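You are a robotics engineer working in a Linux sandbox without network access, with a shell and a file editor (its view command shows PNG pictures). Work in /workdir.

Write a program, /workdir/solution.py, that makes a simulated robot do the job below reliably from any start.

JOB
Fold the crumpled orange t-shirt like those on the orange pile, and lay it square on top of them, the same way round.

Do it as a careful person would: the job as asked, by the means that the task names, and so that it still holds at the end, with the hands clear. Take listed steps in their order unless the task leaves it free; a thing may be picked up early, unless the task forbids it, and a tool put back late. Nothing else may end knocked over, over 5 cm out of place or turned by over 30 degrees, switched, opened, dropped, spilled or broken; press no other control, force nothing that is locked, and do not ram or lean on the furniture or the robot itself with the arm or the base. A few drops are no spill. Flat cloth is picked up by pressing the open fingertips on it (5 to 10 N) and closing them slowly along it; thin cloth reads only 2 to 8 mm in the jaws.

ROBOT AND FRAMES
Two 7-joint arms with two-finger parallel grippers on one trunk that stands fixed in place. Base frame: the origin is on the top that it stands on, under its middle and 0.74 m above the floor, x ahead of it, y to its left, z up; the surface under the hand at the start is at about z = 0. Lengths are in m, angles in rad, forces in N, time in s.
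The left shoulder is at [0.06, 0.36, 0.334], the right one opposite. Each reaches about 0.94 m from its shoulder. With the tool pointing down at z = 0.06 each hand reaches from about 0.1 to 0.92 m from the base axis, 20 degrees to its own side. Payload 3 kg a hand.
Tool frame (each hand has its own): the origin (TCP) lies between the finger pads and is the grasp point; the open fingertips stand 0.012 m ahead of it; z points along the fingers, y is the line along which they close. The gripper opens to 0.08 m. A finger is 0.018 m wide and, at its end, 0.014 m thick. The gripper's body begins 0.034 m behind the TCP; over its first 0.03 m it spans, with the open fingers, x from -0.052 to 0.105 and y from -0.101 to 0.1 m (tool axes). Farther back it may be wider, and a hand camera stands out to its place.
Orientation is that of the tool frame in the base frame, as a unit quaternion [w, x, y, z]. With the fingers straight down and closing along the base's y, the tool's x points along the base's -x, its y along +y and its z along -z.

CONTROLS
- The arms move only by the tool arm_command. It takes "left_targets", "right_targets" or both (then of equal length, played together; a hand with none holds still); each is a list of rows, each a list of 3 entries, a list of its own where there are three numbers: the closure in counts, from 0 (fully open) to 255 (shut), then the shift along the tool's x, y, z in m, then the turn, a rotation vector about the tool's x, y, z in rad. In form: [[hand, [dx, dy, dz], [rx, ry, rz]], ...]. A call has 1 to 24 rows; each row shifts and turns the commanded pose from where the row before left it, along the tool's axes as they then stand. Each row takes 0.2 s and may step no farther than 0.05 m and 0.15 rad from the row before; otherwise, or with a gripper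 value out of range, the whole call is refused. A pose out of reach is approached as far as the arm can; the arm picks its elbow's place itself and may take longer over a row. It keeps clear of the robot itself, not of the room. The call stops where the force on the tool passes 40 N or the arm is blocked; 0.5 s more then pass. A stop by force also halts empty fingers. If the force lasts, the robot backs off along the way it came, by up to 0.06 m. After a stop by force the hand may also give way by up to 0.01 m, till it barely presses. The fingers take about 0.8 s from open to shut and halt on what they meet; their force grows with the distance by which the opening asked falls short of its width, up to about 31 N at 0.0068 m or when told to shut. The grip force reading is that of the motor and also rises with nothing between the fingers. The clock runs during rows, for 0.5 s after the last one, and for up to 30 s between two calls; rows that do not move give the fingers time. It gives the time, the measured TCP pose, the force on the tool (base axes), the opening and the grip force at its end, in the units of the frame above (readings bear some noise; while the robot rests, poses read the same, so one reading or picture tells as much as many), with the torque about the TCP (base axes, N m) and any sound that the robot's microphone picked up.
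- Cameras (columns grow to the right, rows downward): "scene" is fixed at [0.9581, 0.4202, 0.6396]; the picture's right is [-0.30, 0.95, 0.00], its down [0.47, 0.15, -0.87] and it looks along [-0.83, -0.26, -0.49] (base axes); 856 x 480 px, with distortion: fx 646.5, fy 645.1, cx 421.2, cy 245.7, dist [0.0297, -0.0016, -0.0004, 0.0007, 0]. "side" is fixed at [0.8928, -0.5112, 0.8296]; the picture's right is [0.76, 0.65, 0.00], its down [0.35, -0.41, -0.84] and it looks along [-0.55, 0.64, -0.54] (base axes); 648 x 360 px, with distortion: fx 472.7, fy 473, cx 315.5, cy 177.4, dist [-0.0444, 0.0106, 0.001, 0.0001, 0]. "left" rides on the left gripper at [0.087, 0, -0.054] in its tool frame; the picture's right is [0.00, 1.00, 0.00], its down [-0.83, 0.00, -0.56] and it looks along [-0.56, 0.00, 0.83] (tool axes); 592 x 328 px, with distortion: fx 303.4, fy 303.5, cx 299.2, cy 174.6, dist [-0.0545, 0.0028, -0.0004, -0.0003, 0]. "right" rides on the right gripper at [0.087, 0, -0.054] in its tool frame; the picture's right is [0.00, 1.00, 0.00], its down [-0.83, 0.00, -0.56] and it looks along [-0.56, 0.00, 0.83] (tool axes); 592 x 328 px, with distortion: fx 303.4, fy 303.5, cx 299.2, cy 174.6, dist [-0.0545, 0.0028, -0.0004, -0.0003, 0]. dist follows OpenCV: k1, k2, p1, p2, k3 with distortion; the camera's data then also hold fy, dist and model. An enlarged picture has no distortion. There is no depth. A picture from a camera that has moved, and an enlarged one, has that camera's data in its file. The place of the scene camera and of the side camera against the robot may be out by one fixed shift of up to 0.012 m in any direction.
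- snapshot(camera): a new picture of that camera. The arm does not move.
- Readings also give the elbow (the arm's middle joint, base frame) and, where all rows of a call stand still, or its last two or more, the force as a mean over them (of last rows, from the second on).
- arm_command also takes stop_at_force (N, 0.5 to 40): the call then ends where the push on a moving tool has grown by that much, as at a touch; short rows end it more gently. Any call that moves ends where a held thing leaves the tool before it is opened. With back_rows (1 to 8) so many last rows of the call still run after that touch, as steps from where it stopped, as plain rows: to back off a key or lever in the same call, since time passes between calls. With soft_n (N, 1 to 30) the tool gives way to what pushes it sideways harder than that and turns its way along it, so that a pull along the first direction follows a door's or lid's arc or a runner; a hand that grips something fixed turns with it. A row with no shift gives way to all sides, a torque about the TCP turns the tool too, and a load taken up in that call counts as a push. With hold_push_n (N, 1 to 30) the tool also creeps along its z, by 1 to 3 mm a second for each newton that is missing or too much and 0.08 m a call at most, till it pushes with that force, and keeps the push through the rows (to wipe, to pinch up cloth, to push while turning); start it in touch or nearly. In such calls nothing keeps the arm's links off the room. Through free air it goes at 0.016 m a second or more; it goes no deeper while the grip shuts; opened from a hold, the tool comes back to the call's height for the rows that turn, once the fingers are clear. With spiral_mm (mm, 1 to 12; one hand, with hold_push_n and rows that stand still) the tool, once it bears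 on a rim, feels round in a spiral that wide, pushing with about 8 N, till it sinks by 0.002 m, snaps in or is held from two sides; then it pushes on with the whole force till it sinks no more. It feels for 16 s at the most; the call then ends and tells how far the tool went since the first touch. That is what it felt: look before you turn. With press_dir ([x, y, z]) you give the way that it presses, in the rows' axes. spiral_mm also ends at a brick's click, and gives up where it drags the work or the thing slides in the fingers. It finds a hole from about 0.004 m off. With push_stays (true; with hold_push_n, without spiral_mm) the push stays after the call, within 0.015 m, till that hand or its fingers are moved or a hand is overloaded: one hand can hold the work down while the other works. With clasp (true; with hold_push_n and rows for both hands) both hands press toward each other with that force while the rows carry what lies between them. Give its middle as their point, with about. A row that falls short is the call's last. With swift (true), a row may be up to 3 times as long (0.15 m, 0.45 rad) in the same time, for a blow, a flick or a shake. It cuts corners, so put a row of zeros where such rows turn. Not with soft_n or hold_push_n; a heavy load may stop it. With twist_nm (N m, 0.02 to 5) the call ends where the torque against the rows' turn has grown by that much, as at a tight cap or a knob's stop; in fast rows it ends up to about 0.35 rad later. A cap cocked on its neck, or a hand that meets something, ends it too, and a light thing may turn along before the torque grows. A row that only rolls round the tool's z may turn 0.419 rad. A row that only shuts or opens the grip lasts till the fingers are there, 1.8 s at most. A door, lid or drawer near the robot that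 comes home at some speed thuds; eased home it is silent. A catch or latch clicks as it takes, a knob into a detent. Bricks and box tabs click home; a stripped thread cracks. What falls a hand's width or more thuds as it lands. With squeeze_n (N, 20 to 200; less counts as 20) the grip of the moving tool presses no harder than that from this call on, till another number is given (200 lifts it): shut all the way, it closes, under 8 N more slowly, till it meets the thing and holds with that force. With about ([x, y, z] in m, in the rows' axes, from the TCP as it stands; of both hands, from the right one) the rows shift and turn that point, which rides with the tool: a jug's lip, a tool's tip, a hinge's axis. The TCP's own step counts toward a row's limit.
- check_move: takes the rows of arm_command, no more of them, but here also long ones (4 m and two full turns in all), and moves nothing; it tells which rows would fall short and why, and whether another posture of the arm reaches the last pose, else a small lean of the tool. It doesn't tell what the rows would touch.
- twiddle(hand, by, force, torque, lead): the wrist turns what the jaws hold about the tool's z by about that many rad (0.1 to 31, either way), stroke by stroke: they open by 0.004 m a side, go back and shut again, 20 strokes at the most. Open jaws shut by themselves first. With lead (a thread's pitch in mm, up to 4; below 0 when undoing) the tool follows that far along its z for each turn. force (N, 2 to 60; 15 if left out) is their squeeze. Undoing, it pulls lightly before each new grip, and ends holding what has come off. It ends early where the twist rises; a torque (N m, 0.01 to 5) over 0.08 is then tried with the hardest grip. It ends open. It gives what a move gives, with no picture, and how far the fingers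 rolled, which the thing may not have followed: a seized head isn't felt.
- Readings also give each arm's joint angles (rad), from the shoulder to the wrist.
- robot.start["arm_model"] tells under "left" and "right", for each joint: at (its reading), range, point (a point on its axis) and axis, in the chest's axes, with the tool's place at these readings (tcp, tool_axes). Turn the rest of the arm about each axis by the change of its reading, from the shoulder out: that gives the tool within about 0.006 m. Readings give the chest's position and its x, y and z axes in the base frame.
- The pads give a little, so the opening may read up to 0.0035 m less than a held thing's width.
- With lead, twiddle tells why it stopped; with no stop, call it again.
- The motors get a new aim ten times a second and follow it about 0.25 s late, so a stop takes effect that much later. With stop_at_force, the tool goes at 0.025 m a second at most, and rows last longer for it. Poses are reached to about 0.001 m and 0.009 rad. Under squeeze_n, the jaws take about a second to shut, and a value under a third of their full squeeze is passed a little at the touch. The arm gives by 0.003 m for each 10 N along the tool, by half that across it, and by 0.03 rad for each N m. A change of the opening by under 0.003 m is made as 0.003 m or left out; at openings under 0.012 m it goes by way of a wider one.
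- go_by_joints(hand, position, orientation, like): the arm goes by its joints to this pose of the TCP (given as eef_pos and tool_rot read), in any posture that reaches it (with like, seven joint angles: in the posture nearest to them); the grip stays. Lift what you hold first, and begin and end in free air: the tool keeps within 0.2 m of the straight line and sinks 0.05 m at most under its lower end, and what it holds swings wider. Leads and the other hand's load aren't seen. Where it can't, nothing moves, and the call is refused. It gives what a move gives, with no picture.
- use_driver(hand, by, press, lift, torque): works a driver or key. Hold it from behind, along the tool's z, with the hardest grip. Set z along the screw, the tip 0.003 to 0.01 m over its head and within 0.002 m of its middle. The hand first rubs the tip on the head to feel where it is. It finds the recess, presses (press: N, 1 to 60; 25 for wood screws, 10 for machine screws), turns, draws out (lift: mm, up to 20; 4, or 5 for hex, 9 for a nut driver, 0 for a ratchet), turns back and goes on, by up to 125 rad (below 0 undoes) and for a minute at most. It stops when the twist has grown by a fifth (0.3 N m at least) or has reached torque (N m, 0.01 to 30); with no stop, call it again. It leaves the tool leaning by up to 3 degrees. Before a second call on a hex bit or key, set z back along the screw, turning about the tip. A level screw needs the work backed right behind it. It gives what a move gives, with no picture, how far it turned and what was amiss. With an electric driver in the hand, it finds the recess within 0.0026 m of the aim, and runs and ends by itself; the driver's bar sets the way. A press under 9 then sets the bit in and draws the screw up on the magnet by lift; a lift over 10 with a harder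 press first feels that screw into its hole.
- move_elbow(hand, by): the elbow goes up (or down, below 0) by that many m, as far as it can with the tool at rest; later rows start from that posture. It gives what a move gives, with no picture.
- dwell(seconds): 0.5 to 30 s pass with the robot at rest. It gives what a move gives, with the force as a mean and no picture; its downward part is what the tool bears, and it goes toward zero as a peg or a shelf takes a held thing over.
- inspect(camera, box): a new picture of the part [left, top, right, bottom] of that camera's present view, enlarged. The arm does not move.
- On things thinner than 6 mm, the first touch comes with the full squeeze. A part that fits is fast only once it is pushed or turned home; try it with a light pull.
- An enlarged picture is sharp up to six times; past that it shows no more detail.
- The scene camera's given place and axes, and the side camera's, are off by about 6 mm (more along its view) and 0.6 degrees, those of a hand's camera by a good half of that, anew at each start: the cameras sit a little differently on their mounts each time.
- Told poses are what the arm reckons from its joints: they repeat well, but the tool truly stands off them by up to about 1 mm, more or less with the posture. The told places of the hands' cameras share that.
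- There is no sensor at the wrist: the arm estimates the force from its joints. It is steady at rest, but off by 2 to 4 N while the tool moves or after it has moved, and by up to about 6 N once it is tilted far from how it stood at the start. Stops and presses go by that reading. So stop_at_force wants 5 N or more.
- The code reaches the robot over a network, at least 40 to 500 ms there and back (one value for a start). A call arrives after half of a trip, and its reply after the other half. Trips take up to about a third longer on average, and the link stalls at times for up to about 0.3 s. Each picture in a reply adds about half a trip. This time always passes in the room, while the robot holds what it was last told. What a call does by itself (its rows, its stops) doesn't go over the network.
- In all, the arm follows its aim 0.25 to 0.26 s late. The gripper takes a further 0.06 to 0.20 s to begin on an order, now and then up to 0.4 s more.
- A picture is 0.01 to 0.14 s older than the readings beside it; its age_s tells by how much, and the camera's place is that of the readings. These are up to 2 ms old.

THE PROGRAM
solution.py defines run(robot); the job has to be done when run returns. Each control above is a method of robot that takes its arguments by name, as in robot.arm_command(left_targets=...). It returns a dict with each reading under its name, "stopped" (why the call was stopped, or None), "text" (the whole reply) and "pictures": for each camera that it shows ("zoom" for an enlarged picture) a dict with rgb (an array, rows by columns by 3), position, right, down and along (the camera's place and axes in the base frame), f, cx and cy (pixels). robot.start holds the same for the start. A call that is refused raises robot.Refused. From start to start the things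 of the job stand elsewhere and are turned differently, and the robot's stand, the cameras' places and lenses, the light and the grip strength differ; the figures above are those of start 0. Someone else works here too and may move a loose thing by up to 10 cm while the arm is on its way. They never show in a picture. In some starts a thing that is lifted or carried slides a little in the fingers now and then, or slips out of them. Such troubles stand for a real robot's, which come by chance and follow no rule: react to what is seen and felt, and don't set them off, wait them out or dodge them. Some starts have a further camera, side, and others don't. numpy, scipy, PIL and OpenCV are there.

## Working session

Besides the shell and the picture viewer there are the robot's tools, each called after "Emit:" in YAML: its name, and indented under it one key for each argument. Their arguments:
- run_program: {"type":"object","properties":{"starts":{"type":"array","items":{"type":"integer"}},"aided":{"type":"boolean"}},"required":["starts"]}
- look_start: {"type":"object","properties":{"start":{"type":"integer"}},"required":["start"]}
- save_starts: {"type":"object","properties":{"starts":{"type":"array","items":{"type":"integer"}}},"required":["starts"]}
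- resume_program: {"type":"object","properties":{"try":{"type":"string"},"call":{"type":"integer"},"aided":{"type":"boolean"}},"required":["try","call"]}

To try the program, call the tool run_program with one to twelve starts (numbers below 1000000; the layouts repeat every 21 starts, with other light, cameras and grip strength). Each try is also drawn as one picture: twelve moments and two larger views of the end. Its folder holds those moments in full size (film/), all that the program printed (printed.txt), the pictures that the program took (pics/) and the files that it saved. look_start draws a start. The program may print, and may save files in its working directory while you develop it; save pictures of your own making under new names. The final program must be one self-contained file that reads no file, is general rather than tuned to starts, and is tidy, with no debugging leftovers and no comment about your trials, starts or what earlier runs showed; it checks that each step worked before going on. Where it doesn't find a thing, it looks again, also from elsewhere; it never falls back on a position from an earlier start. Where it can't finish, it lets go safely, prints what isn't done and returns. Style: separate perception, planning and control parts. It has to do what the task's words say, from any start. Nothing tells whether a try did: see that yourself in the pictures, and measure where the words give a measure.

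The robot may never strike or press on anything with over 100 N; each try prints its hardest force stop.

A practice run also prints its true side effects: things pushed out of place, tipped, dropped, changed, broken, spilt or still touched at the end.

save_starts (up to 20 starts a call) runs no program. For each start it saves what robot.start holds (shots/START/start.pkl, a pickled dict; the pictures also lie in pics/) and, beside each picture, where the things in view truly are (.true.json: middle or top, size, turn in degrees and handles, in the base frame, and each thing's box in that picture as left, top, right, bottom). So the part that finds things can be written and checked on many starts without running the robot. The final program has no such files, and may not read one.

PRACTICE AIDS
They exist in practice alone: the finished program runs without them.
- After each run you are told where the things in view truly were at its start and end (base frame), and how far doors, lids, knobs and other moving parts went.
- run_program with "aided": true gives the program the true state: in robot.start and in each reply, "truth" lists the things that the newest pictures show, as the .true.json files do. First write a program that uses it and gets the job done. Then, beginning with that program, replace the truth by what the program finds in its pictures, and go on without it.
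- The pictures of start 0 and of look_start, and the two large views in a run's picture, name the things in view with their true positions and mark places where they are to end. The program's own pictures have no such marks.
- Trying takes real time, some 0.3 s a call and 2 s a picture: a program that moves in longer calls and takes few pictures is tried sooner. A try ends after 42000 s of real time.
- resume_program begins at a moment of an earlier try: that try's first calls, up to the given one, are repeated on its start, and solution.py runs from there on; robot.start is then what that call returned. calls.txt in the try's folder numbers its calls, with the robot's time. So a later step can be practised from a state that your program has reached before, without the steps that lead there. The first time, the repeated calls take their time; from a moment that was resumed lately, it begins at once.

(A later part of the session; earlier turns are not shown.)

View /workdir/pics/o.png

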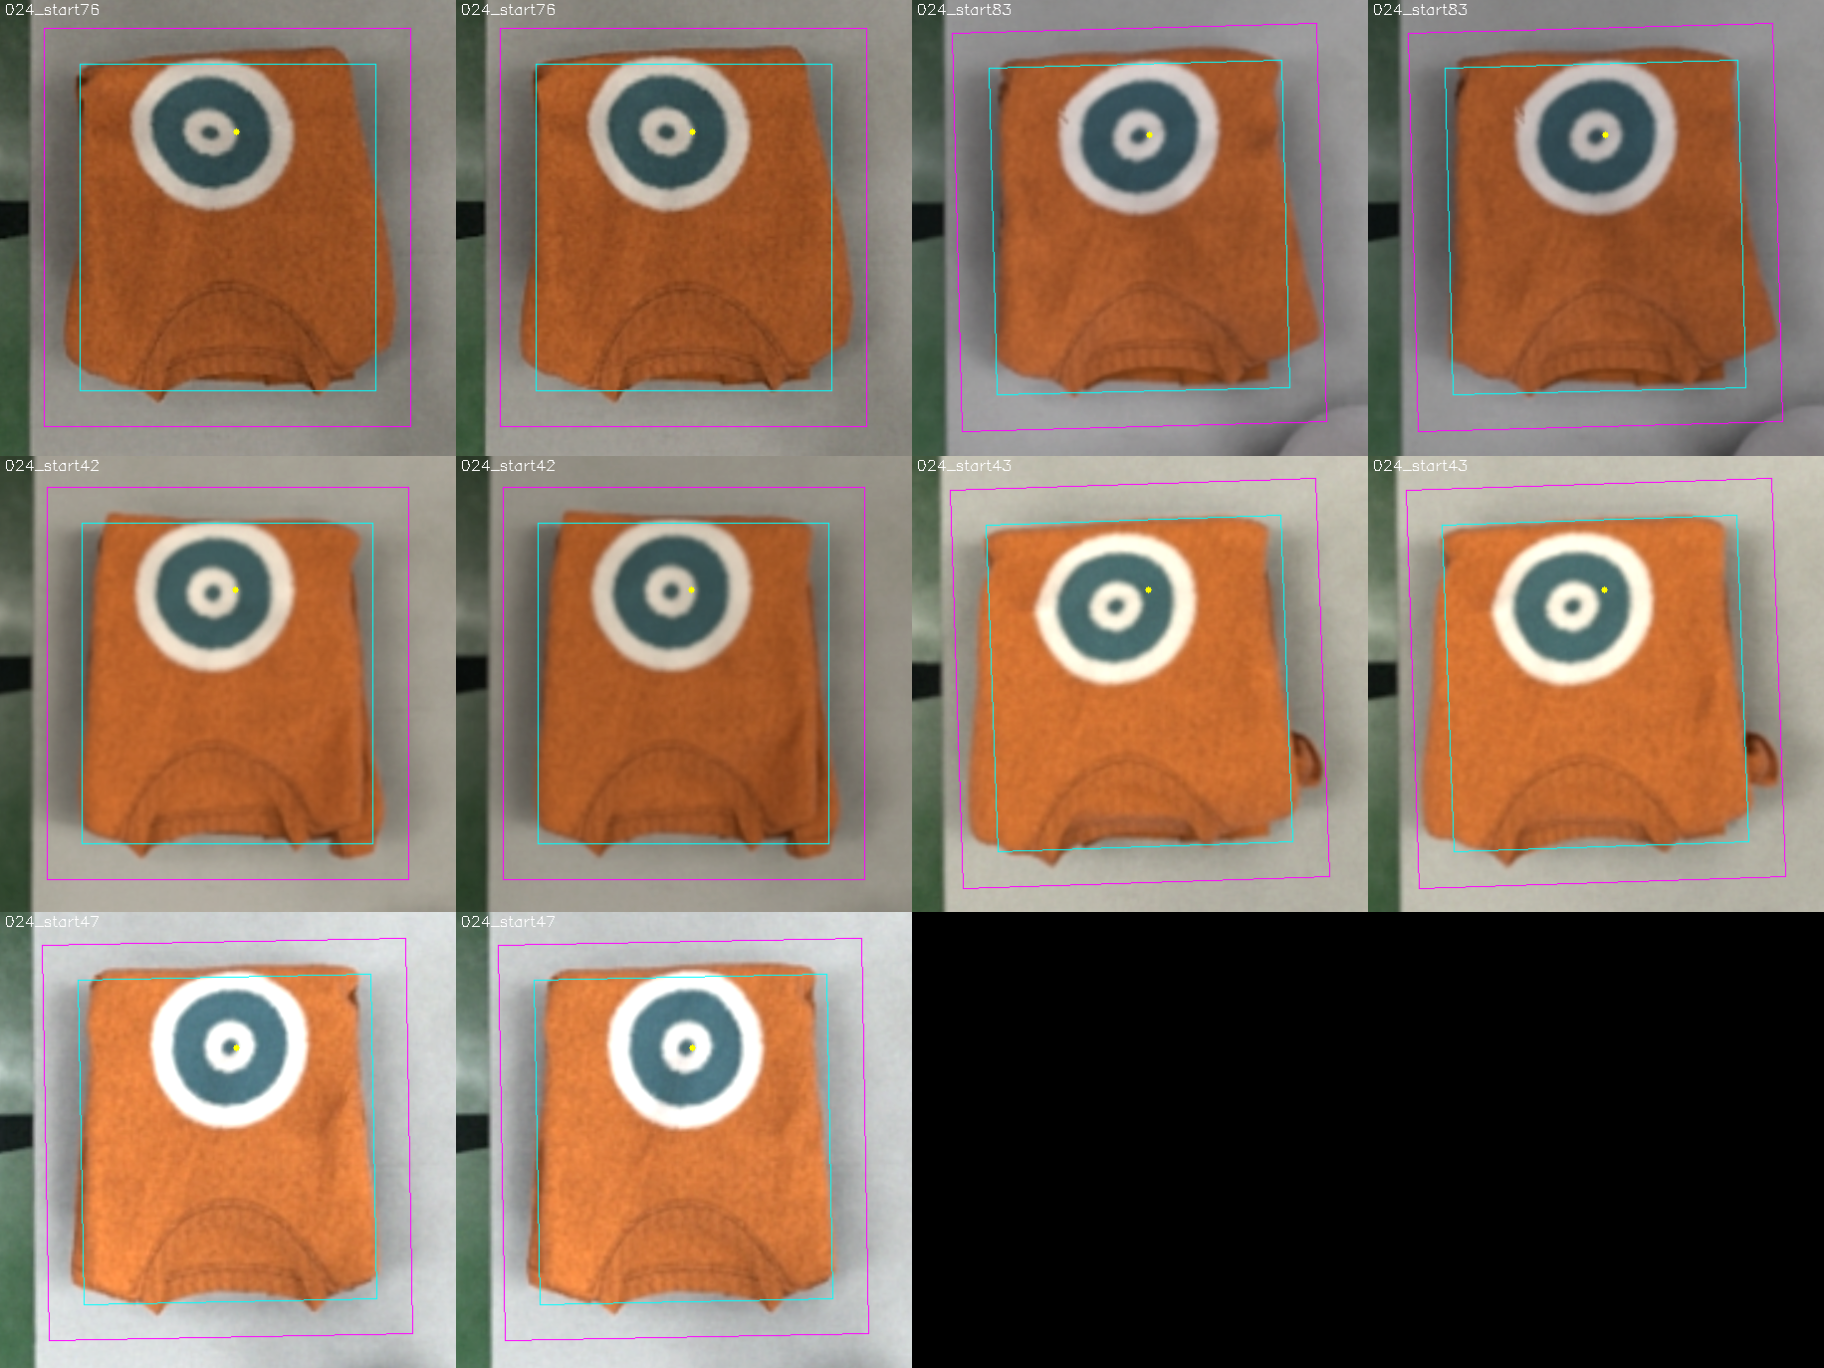

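```bash
cd /workdir; grep -v "top_z" runs/024_start53/log.txt | sed -n '/lay_again t=251.1/,/untangle t=290/p' | cut -c1-150; echo ......; grep -v "top_z" runs/024_start53/log.txt | sed -n '/lay_again t=333.8/,$p' | head -48| cut -c1-150;  echo ......; grep -v "top_z" runs/024_start47/log.txt | sed -n '/lay_again t=338.1/,/lay_again t=370/p' | cut -c1-150
```

```text
>> lay_again t=251.1
   spread {'left': [0.338, 0.067], 'right': [0.34, -0.229]} 0.312 [[0.42, 0.17], [0.42, -0.34]] cpu 0.0
   fit ok cost 13.9 worst [0.1, 0.2, 0.6, 0.0, 0.0, 0.0, 0.0, 0.6] at leg 8.0 cpu 6.1
   _send 15 rows t=263.4 real=5446 ok {}
        l p=[0.338, 0.065, 0.021] F=[0.4, -0.5, 1.9] w=0.0499 q=[0.8, 0.4, -0.0, 2.6, 0.0, 0.4, -3.1]
        r p=[0.339, -0.229, 0.019] F=[0.1, 0.3, 0.8] w=0.0499 q=[0.6, 0.3, -0.1, 2.9, -0.2, 0.1, -0.3]
   _send 5 rows t=266.8 real=5500 ok {'hold_push_n': 7}
        l p=[0.337, 0.065, 0.016] F=[0.0, -1.3, 9.7] w=0.0048 q=[0.8, 0.4, -0.0, 2.6, 0.0, 0.4, -3.1]
        r p=[0.339, -0.23, 0.016] F=[0.6, -0.7, 6.7] w=0.0051 q=[0.6, 0.3, -0.1, 2.9, -0.2, 0.1, -0.3]
   _send 11 rows t=269.6 real=5561 SHORT None {}
        l p=[0.286, 0.1, 0.464] F=[-0.2, -3.4, 0.1] w=0.0044 q=[0.9, -0.3, 0.1, 2.0, -0.2, 2.0, -2.4]
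        r p=[0.539, 0.065, 0.476] F=[1.0, -1.2, -0.4] w=0.0044 q=[0.4, 0.3, 0.3, 1.3, 0.4, 1.6, -2.4]
   _send 1 rows t=271.0 real=5595 SHORT None {}
        l p=[0.286, 0.1, 0.472] F=[0.7, -2.9, -0.3] w=0.0044 q=[0.9, -0.3, 0.1, 2.0, -0.2, 2.1, -2.3]
        r p=[0.557, 0.1, 0.525] F=[0.7, -0.5, -1.2] w=0.0044 q=[0.4, 0.5, 0.3, 1.0, 0.4, 1.7, -2.5]
   fit ok cost 0.0 worst [0.0, 0.0, 0.0, 0.0, 0.0, 0.0, 0.0, 0.0] at leg 0.5 cpu 0.2
   _send 14 rows t=273.5 real=5651 SHORT None {}
        l p=[0.286, 0.083, 0.477] F=[0.9, -1.5, 1.3] w=0.0044 q=[0.9, -0.2, 0.1, 1.9, -0.2, 2.0, -2.3]
        r p=[0.556, 0.054, 0.524] F=[0.8, 0.6, -0.5] w=0.0044 q=[-0.2, 0.6, 1.2, 1.2, -0.1, 1.6, -2.3]
   _send 13 rows t=278.0 real=5736 ok {}
        l p=[0.287, -0.079, 0.07] F=[0.7, -1.5, 0.5] w=0.0044 q=[1.1, 0.3, 0.0, 2.4, -0.0, 0.4, -2.2]
        r p=[0.557, -0.08, 0.071] F=[-0.3, -0.9, 0.2] w=0.0044 q=[-0.2, 0.7, 0.7, 2.1, -0.7, 0.7, -2.2]
>> survey t=278.0
   fit ok cost 0.2 worst [0.0, 0.0, 0.0, 0.0, 0.0, 0.0, 0.0, 0.1] at leg 4.3 cpu 0.1
   _send 13 rows t=286.5 real=5964 ok {}
        l p=[0.362, 0.2, 0.641] F=[0.5, -0.7, 1.5] w=0.0799 q=[0.4, -0.3, -0.0, 1.5, 0.2, 2.2, 0.5]
        r p=[0.365, -0.199, 0.641] F=[0.9, 0.2, -2.6] w=0.0796 q=[-1.1, -0.6, 0.8, 1.5, 0.5, 2.4, -0.1]
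   pile [0.316, 0.326] -0.0 [0.224, 0.196] print [0.381, 0.321]
   survey area 0.24 cpu 1.0
>> untangle t=290.3
......
>> lay_again t=333.8
   spread {'left': [0.337, 0.004], 'right': [0.349, -0.287]} 0.312 [[0.42, 0.17], [0.42, -0.34]] cpu 0.0
   fit ok cost 7.2 worst [0.2, 0.0, 0.1, 0.0, 0.0, 0.0, 0.0, 0.1] at leg 3.0 cpu 4.4
   _send 14 rows t=345.1 real=6877 ok {}
        l p=[0.338, 0.002, 0.022] F=[1.1, -1.6, 2.3] w=0.0499 q=[0.9, 0.4, 0.0, 2.5, -0.3, 0.1, -2.4]
        r p=[0.35, -0.287, 0.021] F=[0.0, -0.1, -0.2] w=0.0497 q=[0.7, 0.3, -0.4, 2.9, -0.1, 0.2, -0.5]
   _send 5 rows t=351.7 real=7312 ok {'hold_push_n': 7}
        l p=[0.339, 0.001, 0.017] F=[1.4, -4.9, 7.3] w=0.0077 q=[0.9, 0.4, -0.0, 2.5, -0.3, 0.1, -2.4]
        r p=[0.35, -0.288, 0.016] F=[-0.1, 2.7, 6.6] w=0.0066 q=[0.7, 0.3, -0.4, 2.9, -0.1, 0.1, -0.6]
   _send 11 rows t=355.4 real=7445 SHORT None {}
        l p=[0.288, 0.089, 0.441] F=[1.2, -2.4, 0.6] w=0.0075 q=[0.4, -0.5, 0.4, 2.2, 0.0, 1.7, -2.4]
        r p=[0.542, 0.059, 0.473] F=[-0.5, -0.3, -0.1] w=0.0051 q=[0.3, 0.2, 0.5, 1.4, 0.0, 1.4, -2.1]
   _send 1 rows t=356.5 real=7474 ok {}
        l p=[0.284, 0.099, 0.525] F=[0.0, -3.3, 0.0] w=0.0075 q=[0.4, -0.5, 0.5, 2.0, -0.1, 1.9, -2.4]
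        r p=[0.556, 0.1, 0.525] F=[-2.3, -0.3, -1.1] w=0.0051 q=[0.4, 0.5, 0.5, 1.0, -0.2, 1.6, -2.2]
   _send 1 rows t=358.1 real=7515 SHORT stopped in row 1 (left hand): the force on the tool changed by as much as was asked; the c {'stop_at_force': 5
        l p=[0.274, 0.099, 0.524] F=[3.8, -2.1, -0.7] w=0.0073 q=[0.4, -0.5, 0.5, 2.0, -0.1, 1.9, -2.3]
        r p=[0.566, 0.1, 0.524] F=[-2.8, 0.8, -0.3] w=0.0051 q=[0.4, 0.5, 0.5, 0.9, -0.2, 1.7, -2.2]
   stretch short by 0.036 cpu 0.0
   _send 17 rows t=363.0 real=7640 ok {}
        l p=[0.28, -0.338, 0.021] F=[2.1, -0.5, 0.2] w=0.0073 q=[1.1, 1.2, 0.3, 1.0, -0.4, 1.2, -1.2]
        r p=[0.562, -0.338, 0.022] F=[-0.7, 0.2, -0.9] w=0.0048 q=[-0.3, 0.5, 0.3, 2.2, 0.3, 0.5, -3.0]
   _send 11 rows t=366.1 real=7728 SHORT None {}
        l p=[0.28, -0.339, 0.073] F=[-0.3, -1.2, 1.4] w=0.0352 q=[0.7, 1.4, 1.1, 1.1, -1.2, 1.5, -1.0]
        r p=[0.561, -0.338, 0.151] F=[0.5, 0.8, -1.2] w=0.0348 q=[-0.3, 0.3, 0.3, 2.2, 0.3, 0.9, -3.0]
>> survey t=366.1
   fit ok cost 1.9 worst [0.0, 0.0, 0.2, 0.0, 0.0, 0.0, 0.0, 0.4] at leg 5.0 cpu 0.1
   _send 14 rows t=368.6 real=7738 SHORT None {}
        l p=[0.28, -0.338, 0.074] F=[0.1, -1.5, 0.5] w=0.0352 q=[0.7, 1.4, 1.1, 1.1, -1.2, 1.5, -1.0]
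        r p=[0.561, -0.339, 0.151] F=[0.8, 1.2, -0.5] w=0.0801 q=[-0.3, 0.3, 0.3, 2.2, 0.3, 0.9, -3.0]
   _send 13 rows t=369.6 real=7741 SHORT None {}
        l p=[0.28, -0.338, 0.074] F=[0.1, -1.6, 0.5] w=0.0352 q=[0.7, 1.4, 1.1, 1.1, -1.2, 1.5, -1.0]
        r p=[0.561, -0.337, 0.152] F=[0.2, 0.0, -0.2] w=0.0801 q=[-0.3, 0.3, 0.3, 2.2, 0.3, 0.9, -3.0]
   _send 12 rows t=370.6 real=7745 SHORT None {}
        l p=[0.28, -0.338, 0.074] F=[0.1, -1.5, 0.5] w=0.0352 q=[0.7, 1.4, 1.1, 1.1, -1.2, 1.5, -1.0]
        r p=[0.561, -0.338, 0.151] F=[0.8, 0.1, 0.3] w=0.0801 q=[-0.3, 0.3, 0.3, 2.2, 0.3, 0.9, -3.0]
>> survey t=370.6
   fit ok cost 1.9 worst [0.0, 0.0, 0.2, 0.0, 0.0, 0.0, 0.0, 0.4] at leg 5.0 cpu 0.1
   _send 14 rows t=371.9 real=7749 SHORT None {}
        l p=[0.28, -0.338, 0.074] F=[0.0, -1.5, 0.4] w=0.0352 q=[0.7, 1.4, 1.1, 1.1, -1.2, 1.5, -1.0]
        r p=[0.561, -0.338, 0.151] F=[0.7, 0.1, 0.2] w=0.0801 q=[-0.3, 0.3, 0.3, 2.2, 0.3, 0.9, -3.0]
   _send 13 rows t=372.9 real=7753 SHORT None {}
        l p=[0.28, -0.338, 0.074] F=[0.0, -1.6, 0.5] w=0.0352 q=[0.7, 1.4, 1.1, 1.1, -1.2, 1.5, -1.0]
        r p=[0.561, -0.338, 0.151] F=[0.7, 0.1, 0.2] w=0.0801 q=[-0.3, 0.3, 0.3, 2.2, 0.3, 0.9, -3.0]
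   _send 12 rows t=373.9 real=7756 SHORT None {}
        l p=[0.28, -0.338, 0.074] F=[0.1, -1.7, 0.4] w=0.0352 q=[0.7, 1.4, 1.1, 1.1, -1.2, 1.5, -1.0]
        r p=[0.561, -0.338, 0.151] F=[0.6, 0.1, 0.3] w=0.0801 q=[-0.3, 0.3, 0.3, 2.2, 0.3, 0.9, -3.0]
>> survey t=373.9
......
>> lay_again t=338.1
   spread {'left': [0.598, 0.266], 'right': [0.377, 0.121]} 0.312 [[0.42, 0.24], [0.42, -0.26]] cpu 0.0
   fit ok cost 1.4 worst [0.0, 0.0, 0.2, 0.0, 0.0, 0.0, 0.0, 0.0] at leg 10.0 cpu 1.1
   _send 9 rows t=344.1 real=7772 ok {}
        l p=[0.598, 0.267, 0.022] F=[0.8, -1.0, -0.3] w=0.0500 q=[0.4, 0.6, -0.2, 2.2, 0.3, 0.4, -1.9]
        r p=[0.377, 0.122, 0.022] F=[0.2, -0.7, 0.2] w=0.0500 q=[0.8, 0.6, 0.2, 2.1, -0.3, 0.4, 1.5]
   _send 5 rows t=350.6 real=7990 ok {'hold_push_n': 7}
        l p=[0.599, 0.267, 0.012] F=[-2.8, -0.1, 7.0] w=0.0047 q=[0.4, 0.6, -0.2, 2.2, 0.3, 0.4, -2.0]
        r p=[0.378, 0.124, 0.015] F=[0.5, 0.0, 6.8] w=0.0040 q=[0.8, 0.7, 0.2, 2.1, -0.3, 0.4, 1.5]
   _send 10 rows t=353.4 real=8082 ok {}
        l p=[0.284, 0.1, 0.523] F=[1.1, -0.5, 0.0] w=0.0045 q=[0.5, -0.7, 0.2, 2.2, 0.1, 1.6, 0.7]
        r p=[0.557, 0.1, 0.521] F=[-1.8, -0.4, -0.9] w=0.0040 q=[0.2, 0.5, 0.9, 1.0, -0.4, 1.7, -2.2]
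   _send 1 rows t=355.1 real=8131 SHORT stopped in row 1 (left hand): the force on the tool changed by as much as was asked; the c {'stop_at_force': 5
        l p=[0.27, 0.1, 0.524] F=[4.3, 0.1, -1.4] w=0.0045 q=[0.5, -0.7, 0.2, 2.2, 0.2, 1.6, 0.8]
        r p=[0.572, 0.101, 0.521] F=[-4.0, -1.2, -0.3] w=0.0040 q=[0.3, 0.6, 0.8, 0.9, -0.5, 1.7, -2.2]
   stretch short by 0.025 cpu 0.1
   _send 18 rows t=359.5 real=8247 ok {}
        l p=[0.275, -0.265, 0.02] F=[3.5, 0.2, 0.5] w=0.0045 q=[0.8, 1.0, 0.4, 1.5, -0.3, 1.0, 1.8]
        r p=[0.564, -0.267, 0.021] F=[-2.0, -1.5, -0.5] w=0.0040 q=[-0.6, 0.7, 0.6, 2.3, -0.3, 0.4, -2.5]
   _send 11 rows t=362.1 real=8289 SHORT None {}
        l p=[0.294, -0.141, 0.275] F=[0.6, -1.3, 1.9] w=0.0798 q=[0.5, 0.2, 0.6, 1.9, 0.0, 1.2, 1.5]
        r p=[0.496, -0.241, 0.335] F=[-0.5, -1.6, -0.2] w=0.0800 q=[-0.9, -0.3, 1.0, 2.2, 0.4, 1.4, -1.8]
>> survey t=362.1
   fit ok cost 0.0 worst [0.0, 0.0, 0.0, 0.0, 0.0, 0.0, 0.0, 0.0] at leg 0.3 cpu 0.2
   _send 6 rows t=363.2 real=8292 SHORT None {}
        l p=[0.303, -0.097, 0.32] F=[0.1, -0.6, -0.4] w=0.0798 q=[0.4, 0.1, 0.6, 2.0, 0.1, 1.3, 1.3]
        r p=[0.474, -0.235, 0.386] F=[0.0, -1.7, -0.5] w=0.0800 q=[-0.9, -0.5, 1.0, 2.2, 0.5, 1.6, -1.6]
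   _send 5 rows t=364.1 real=8295 SHORT None {}
        l p=[0.306, -0.084, 0.335] F=[0.6, -3.4, 0.3] w=0.0798 q=[0.4, 0.0, 0.6, 2.0, 0.2, 1.3, 1.3]
        r p=[0.452, -0.228, 0.436] F=[-1.1, -0.8, -1.5] w=0.0800 q=[-0.9, -0.6, 0.9, 2.1, 0.5, 1.7, -1.3]
>> survey t=364.1
   fit ok cost 0.0 worst [0.0, 0.0, 0.0, 0.0, 0.0, 0.0, 0.0, 0.0] at leg 0.5 cpu 0.1
   _send 4 rows t=366.5 real=8303 ok {}
        l p=[0.361, 0.199, 0.64] F=[3.3, 0.0, 2.8] w=0.0798 q=[0.2, -0.3, 0.1, 1.5, 0.2, 2.2, 0.4]
        r p=[0.362, -0.201, 0.64] F=[-0.6, -1.6, -0.9] w=0.0800 q=[-1.2, -0.7, 0.8, 1.5, 0.5, 2.5, -0.2]
   pile [0.321, 0.478] -0.0 [0.23, 0.192] print [0.386, 0.471]
   survey area 0.70 cpu 1.2
   __init__ area 0.70 open 0 misfit 3.9 uneven 2 left 1 teal 0.00 lie [0.58, -0.1, 1.5, 1.53, 0.28, 0.0, 0.06, 0.34] [('h', 1, [0.61, 0.102], 5.2), ('
>> lay_again t=370.6
```

```bash
cd /workdir; ls; ls dev src runs | head -150; cat dev/build.sh; wc -l src/*.py
```

```text
dev
local
pics
runs
shots
solution.py
src
start0
dev:
build.sh
clean.py
cloth.py
cur.py
debug.py
e1.py
e2.py
e3.py
e4.py
ed.py
f1.py
f2.py
f3.py
f4.py
feas.py
g1.py
geo.py
h2.py
heaps
jit.py
k1.py
k10.py
k11.py
k2.py
k3.py
k4.py
k5.py
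k6.py
k7.py
k8.py
k9.py
kin.py
lay2.py
lib0.py
looks.pkl
lv.sh
mock.py
mockstrip.py
mont.py
ov.py
par.py
pilecheck.py
pk.py
probe8.py
probe9.py
pw.py
runlocal.py
sheet.py
solution_009.py
solution_015.py
solution_020.py
solution_021.py
solution_022.py
solution_023.py
solution_024.py
src_015
src_020
src_021
src_022
src_023
src_024
src_old
st.py
study.py
t.py
t2.py
t3.py
t4.py
tk.py
tops.py
tp.py
tr.py
x.py
x1.py
x2.py
x3.py
xm.py
xm2.py

runs:
003_start0
004_start1
004_start10
004_start11
004_start2
004_start20
004_start3
004_start4
004_start5
004_start6
004_start7
004_start8
004_start9
005_start0
005_start14
005_start16
005_start18
005_start2
005_start9
006_start0
006_start1
006_start2
006_start20
006_start7
006_start8
007_start1
007_start11
007_start12
007_start3
007_start4
007_start9
008_start0
008_start1
008_start2
008_start20
009_start0
009_start1
009_start11
009_start12
009_start3
009_start4
010_start3
011_start12
012_start3
013_start3
014_start3
015_start1
015_start11
015_start2
015_start20
015_start3
015_start4
017_start0
017_start13
017_start2
017_start20
018_start0
018_start11
018_start2
018_start20
018_start41
018_start5
019_start13
019_start2
019_start23
019_start34
020_start21
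020_start22
020_start23
#!/bin/bash
# build.sh [clean]
cd /workdir; cat src/[a-e]_*.py > dev/clean.py; cat dev/clean.py dev/debug.py > dev/cur.py
   80 src/a_head.py
  367 src/b_percept.py
  615 src/c_plan.py
  145 src/d_control.py
  285 src/e_job.py
 1492 total
```

```bash
cd /workdir; cat src/a_head.py src/d_control.py
```

```text
"""Fold a crumpled t-shirt like those on its pile and lay it on top of them.

The shirt is hung up until two far corners are in the hands, then laid down again and again
by a pair of its corners until it lies flat and face up. Both its sides are tucked under. The
strip is lifted by its middle, so that it hangs double, and laid on the pile with the collar on top.

Parts: perception (pictures to outlines), planning (outlines to routes of the hands),
control (routes to robot calls) and the job, which looks after every step.
"""
import functools
from dataclasses import dataclass, field

import cv2
import numpy as np
from scipy import ndimage
from scipy.spatial.transform import Rotation

SIDES = ('left', 'right')
SIGN = {'left': 1.0, 'right': -1.0}
AHEAD = np.array([1.0, 0.0])
LEFTWARD = np.array([0.0, 1.0])

# Half of the shirt's pattern: across from its middle and up from its hem, in m.
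PATTERN = {'hem': (0.175, 0.0), 'armpit': (0.175, 0.275), 'cuff': (0.214, 0.263),
           'sleeve': (0.268, 0.353), 'shoulder': (0.160, 0.428), 'neck': (0.056, 0.475),
           'neckline': (0.025, 0.456)}
# What shows of it even where its sleeves and the edge of its hem are turned in.
TRUNK_PATTERN = [(0.16, 0.025), (0.16, 0.33), (0.12, 0.43), PATTERN['neck'], PATTERN['neckline']]
NECK_WIDTH, LENGTH = 2 * PATTERN['neck'][0], PATTERN['neck'][1]
PRINT_CENTRE = np.array([0.0, 0.297])
PRINT_RADIUS = 0.043
PRINT_AREA = 0.0037


def unit(vector):
    return vector / max(np.linalg.norm(vector), 1e-9)


def heading(vector):
    return np.arctan2(vector[1], vector[0])


def direction(angle):
    return np.stack([np.cos(angle), np.sin(angle)], -1)


def turned(points, angle):
    """Points of the plane, turned about the origin."""
    cos, sin = np.cos(angle), np.sin(angle)
    x, y = points[..., 0], points[..., 1]
    return np.stack([cos * x - sin * y, sin * x + cos * y], -1)


def wrapped(angle):
    return (angle + np.pi) % (2 * np.pi) - np.pi


def minimise(residuals, starts, probe, rounds):
    """Damped least squares from many starts at once. Gives the results and their costs.

    residuals maps (..., n) to (..., m); probe holds a small step for each of the n unknowns.
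    """
    best, count = np.array(starts, float), len(probe)
    offsets = np.vstack([np.zeros(count), np.diag(probe)])
    for _ in range(rounds):
        values = residuals(best[:, None] + offsets)
        slope = values[:, 1:] - values[:, :1]
        curvature, gradient = slope @ slope.swapaxes(1, 2), slope @ values[:, 0, :, None]
        ridge = curvature.trace(axis1=1, axis2=2)[:, None, None] / count * np.eye(count)
        steps = [-share * np.linalg.solve(curvature + damping * ridge + 1e-12 * np.eye(count),
                                          gradient)[..., 0] * probe
                 for damping, share in ((1e-5, 1.0), (1e-5, 0.4), (0.01, 1.0), (0.01, 0.25), (0.3, 1.0), (3.0, 0.5))]
        trials = best[:, None] + np.stack([np.zeros_like(best)] + steps, 1)
        costs = (residuals(trials) ** 2).sum(-1)
        best = trials[np.arange(len(best)), costs.argmin(1)]
        if (costs.min(1) > 0.98 * costs[:, 0]).all():
            break
    return best, costs.min(1)


# ======================================================================== control

class Mishap(Exception):
    """A move didn't work out; the job has to look again."""


class Hands:
    """Sends routes to the robot and checks what comes of them."""
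    ROW_TIME = 0.2
    MOST_ROWS = 24
    SHUT, TWO_LAYERS, EMPTY = 0.012, 0.0029, 0.0006     # what the jaws read

    def __init__(self, robot):
        self.robot, self.state = robot, robot.start
        self.model = ArmModel(robot.start)
        self.aim = {side: self._measured(side) for side in SIDES}
        self.opening = {side: min(self.state[side + '_width'], OPEN) for side in SIDES}

    def _measured(self, side):
        w, x, y, z = self.state[side + '_tool_rot']
        axes = Rotation.from_quat([x, y, z, w]).as_matrix()
        position, joints = np.array(self.state[side + '_eef_pos']), self.state[side + '_joint angles']
        return self.model.pose_of(side, position, axes, joints)

    @property
    def places(self):
        return {side: self.aim[side][:3].copy() for side in SIDES}

    def fit(self, route, pile):
        joints = np.array([self.state[side + '_joint angles'] for side in SIDES])
        return RouteFitter(self.model, route, [self.aim[side] for side in SIDES], joints, pile).fit()

    def _send(self, rows, **options):
        """Plays rows, each {side: (pose, opening)}. Tells whether the hands came to their end."""
        targets = {}
        for side in rows[0]:
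            poses = np.array([self.aim[side]] + [row[side][0] for row in rows])
            axes = attitude(poses[:, 3], poses[:, 4:])
            shifts = np.einsum('rji,rj->ri', axes[:-1], np.diff(poses[:, :3], axis=0))
            turns = Rotation.from_matrix(axes[:-1].swapaxes(1, 2) @ axes[1:]).as_rotvec()
            closures = [round(255 * (1 - row[side][1] / OPEN)) for row in rows]
            targets[side + '_targets'] = [[closure, shift.round(6).tolist(), turn.round(6).tolist()]
                                          for closure, shift, turn in zip(closures, shifts, turns)]
            if np.linalg.norm(shifts, axis=1).max() > 0.0495 or np.linalg.norm(turns, axis=1).max() > 0.1485:
                options['swift'] = True
        try:
            self.state = self.robot.arm_command(**targets, **options)
        except self.robot.Refused as refusal:
            raise Mishap(f'the robot refuses a move: {refusal}') from refusal
        arrived = not self.state['stopped']
        for side, (pose, opening) in rows[-1].items():
            self.aim[side], self.opening[side] = pose, opening
            off = self._measured(side) - pose
            arrived &= np.linalg.norm(off[:3]) < 0.02 and abs(wrapped(off[3])) + np.linalg.norm(off[4:]) < 0.15
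        if not arrived or 'hold_push_n' in options:
            self.aim.update({side: self._measured(side) for side in rows[0]})
        return arrived

    def _rows(self, legs):
        now = {side: (self.aim[side], self.opening[side]) for side in SIDES if any(side in leg.keys for leg in legs)}
        rows = []
        for leg in legs:
            steps = {side: pose - now[side][0] for side, pose in leg.poses.items()}
            haste = 1.6 if leg.ease else 1.0
            count = max(int(np.ceil(max(np.linalg.norm(step[:3]) / min(leg.speed * self.ROW_TIME, 0.14 / haste),
                                        (abs(step[3]) + np.linalg.norm(step[4:])) * haste / 0.4, 1e-3)))
                        for step in steps.values())
            shares = np.arange(1, count + 1) / count
            for share in (1 - np.cos(np.pi * shares)) / 2 if leg.ease else shares:
                rows.append({side: (pose + share * steps[side], opening if leg.opening is None else leg.opening)
                             if side in steps else (pose, opening) for side, (pose, opening) in now.items()})
            now = rows[-1]
        return rows

    def follow(self, legs):
        """Where a hand lags and so ends a call, both go on from there."""
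        rows, lags = self._rows(legs), 0
        while rows:
            sent = rows[:self.MOST_ROWS]
            if self._send(sent):
                rows = rows[len(sent):]
                continue
            lags += 1
            gaps = [max(np.linalg.norm((pose - self.aim[side]) * [1, 1, 1, 0.1, 0.1, 0.1])
                        for side, (pose, _) in row.items()) for row in sent]
            if self.state['stopped'] or lags > 3 or min(gaps) > 0.05:
                raise Mishap(self.state['stopped'] or 'a hand fell short')
            rows = rows[np.argmin(gaps) + 1:] or rows[-1:]

    def settle(self, side, pose):
        """Takes an empty hand to a pose in free air, in a plain posture: elbows drift round in time."""
        joints = self.state[side + '_joint angles']
        if abs(joints[2]) < 0.3 and abs(self.aim[side] - pose).max() < 0.01:
            return
        x, y, z, w = Rotation.from_matrix(attitude(pose[3], pose[4:])).as_quat().tolist()
        try:
            self.state = self.robot.go_by_joints(hand=side, position=pose[:3].tolist(), orientation=[w, x, y, z],
                                                 like=self.model.plain_posture(side, pose[:3], joints))
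        except self.robot.Refused:
            return
        self.aim[side] = self._measured(side)

    def holds(self, side):
        return self.opening[side] == 0 and self.state[side + '_width'] > self.EMPTY

    def require_hold(self, sides):
        for side in sides:
            if not self.holds(side):
                raise Mishap(f'the {side} hand holds no cloth')

    def _shut(self, sides, force):
        """Presses the open fingertips on the cloth and shuts them along it. Where they jam, it goes on from there."""
        for _ in range(3):
            widths = {side: min(self.state[side + '_width'], self.opening[side] or OPEN) for side in sides}
            if max(widths.values()) < self.SHUT:
                break
            rest = {side: (self.aim[side], width if width > self.SHUT else 0.0) for side, width in widths.items()}
            self._send([rest] * 4 + [{side: (self.aim[side], 0.0) for side in sides}], hold_push_n=force)
            if not self.state['stopped']:
                break

    def pinch(self, sides, force):
        """Pinches up the cloth. A hand that misses the lower of its two layers tries once more, wider and harder."""
        starts = {side: (self.aim[side], min(self.opening[side] + 0.015, OPEN)) for side in sides}
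        self._shut(sides, force)
        thin = [side for side in sides if self.state[side + '_width'] < self.TWO_LAYERS]
        if thin:
            self._send([{side: (self.aim[side] + [0, 0, 0.003, 0, 0, 0], 0.03) for side in thin}] * 3
                       + [{side: (starts[side][0] + [0, 0, height, 0, 0, 0], starts[side][1]) for side in thin}
                          for height in (0.015, 0.025, 0.025, 0.025, 0.012, 0.0)])
            self._shut(thin, 10)
        self.require_hold(sides)

    def stretch(self, legs):
        """Moves the hands apart till the cloth between them is taut. Gives by how much it is short."""
        rows = self._rows(legs)[:self.MOST_ROWS]
        whole = self._send(rows, stop_at_force=5)
        self.require_hold(SIDES)
        left_over = sum(np.linalg.norm((rows[-1][side][0] - self.aim[side])[:2]) for side in SIDES)
        return 0.0 if whole else left_over + 0.015

    def pictures(self, sides):
        return [self.robot.snapshot(camera=side)['pictures'][side] for side in sides]
```

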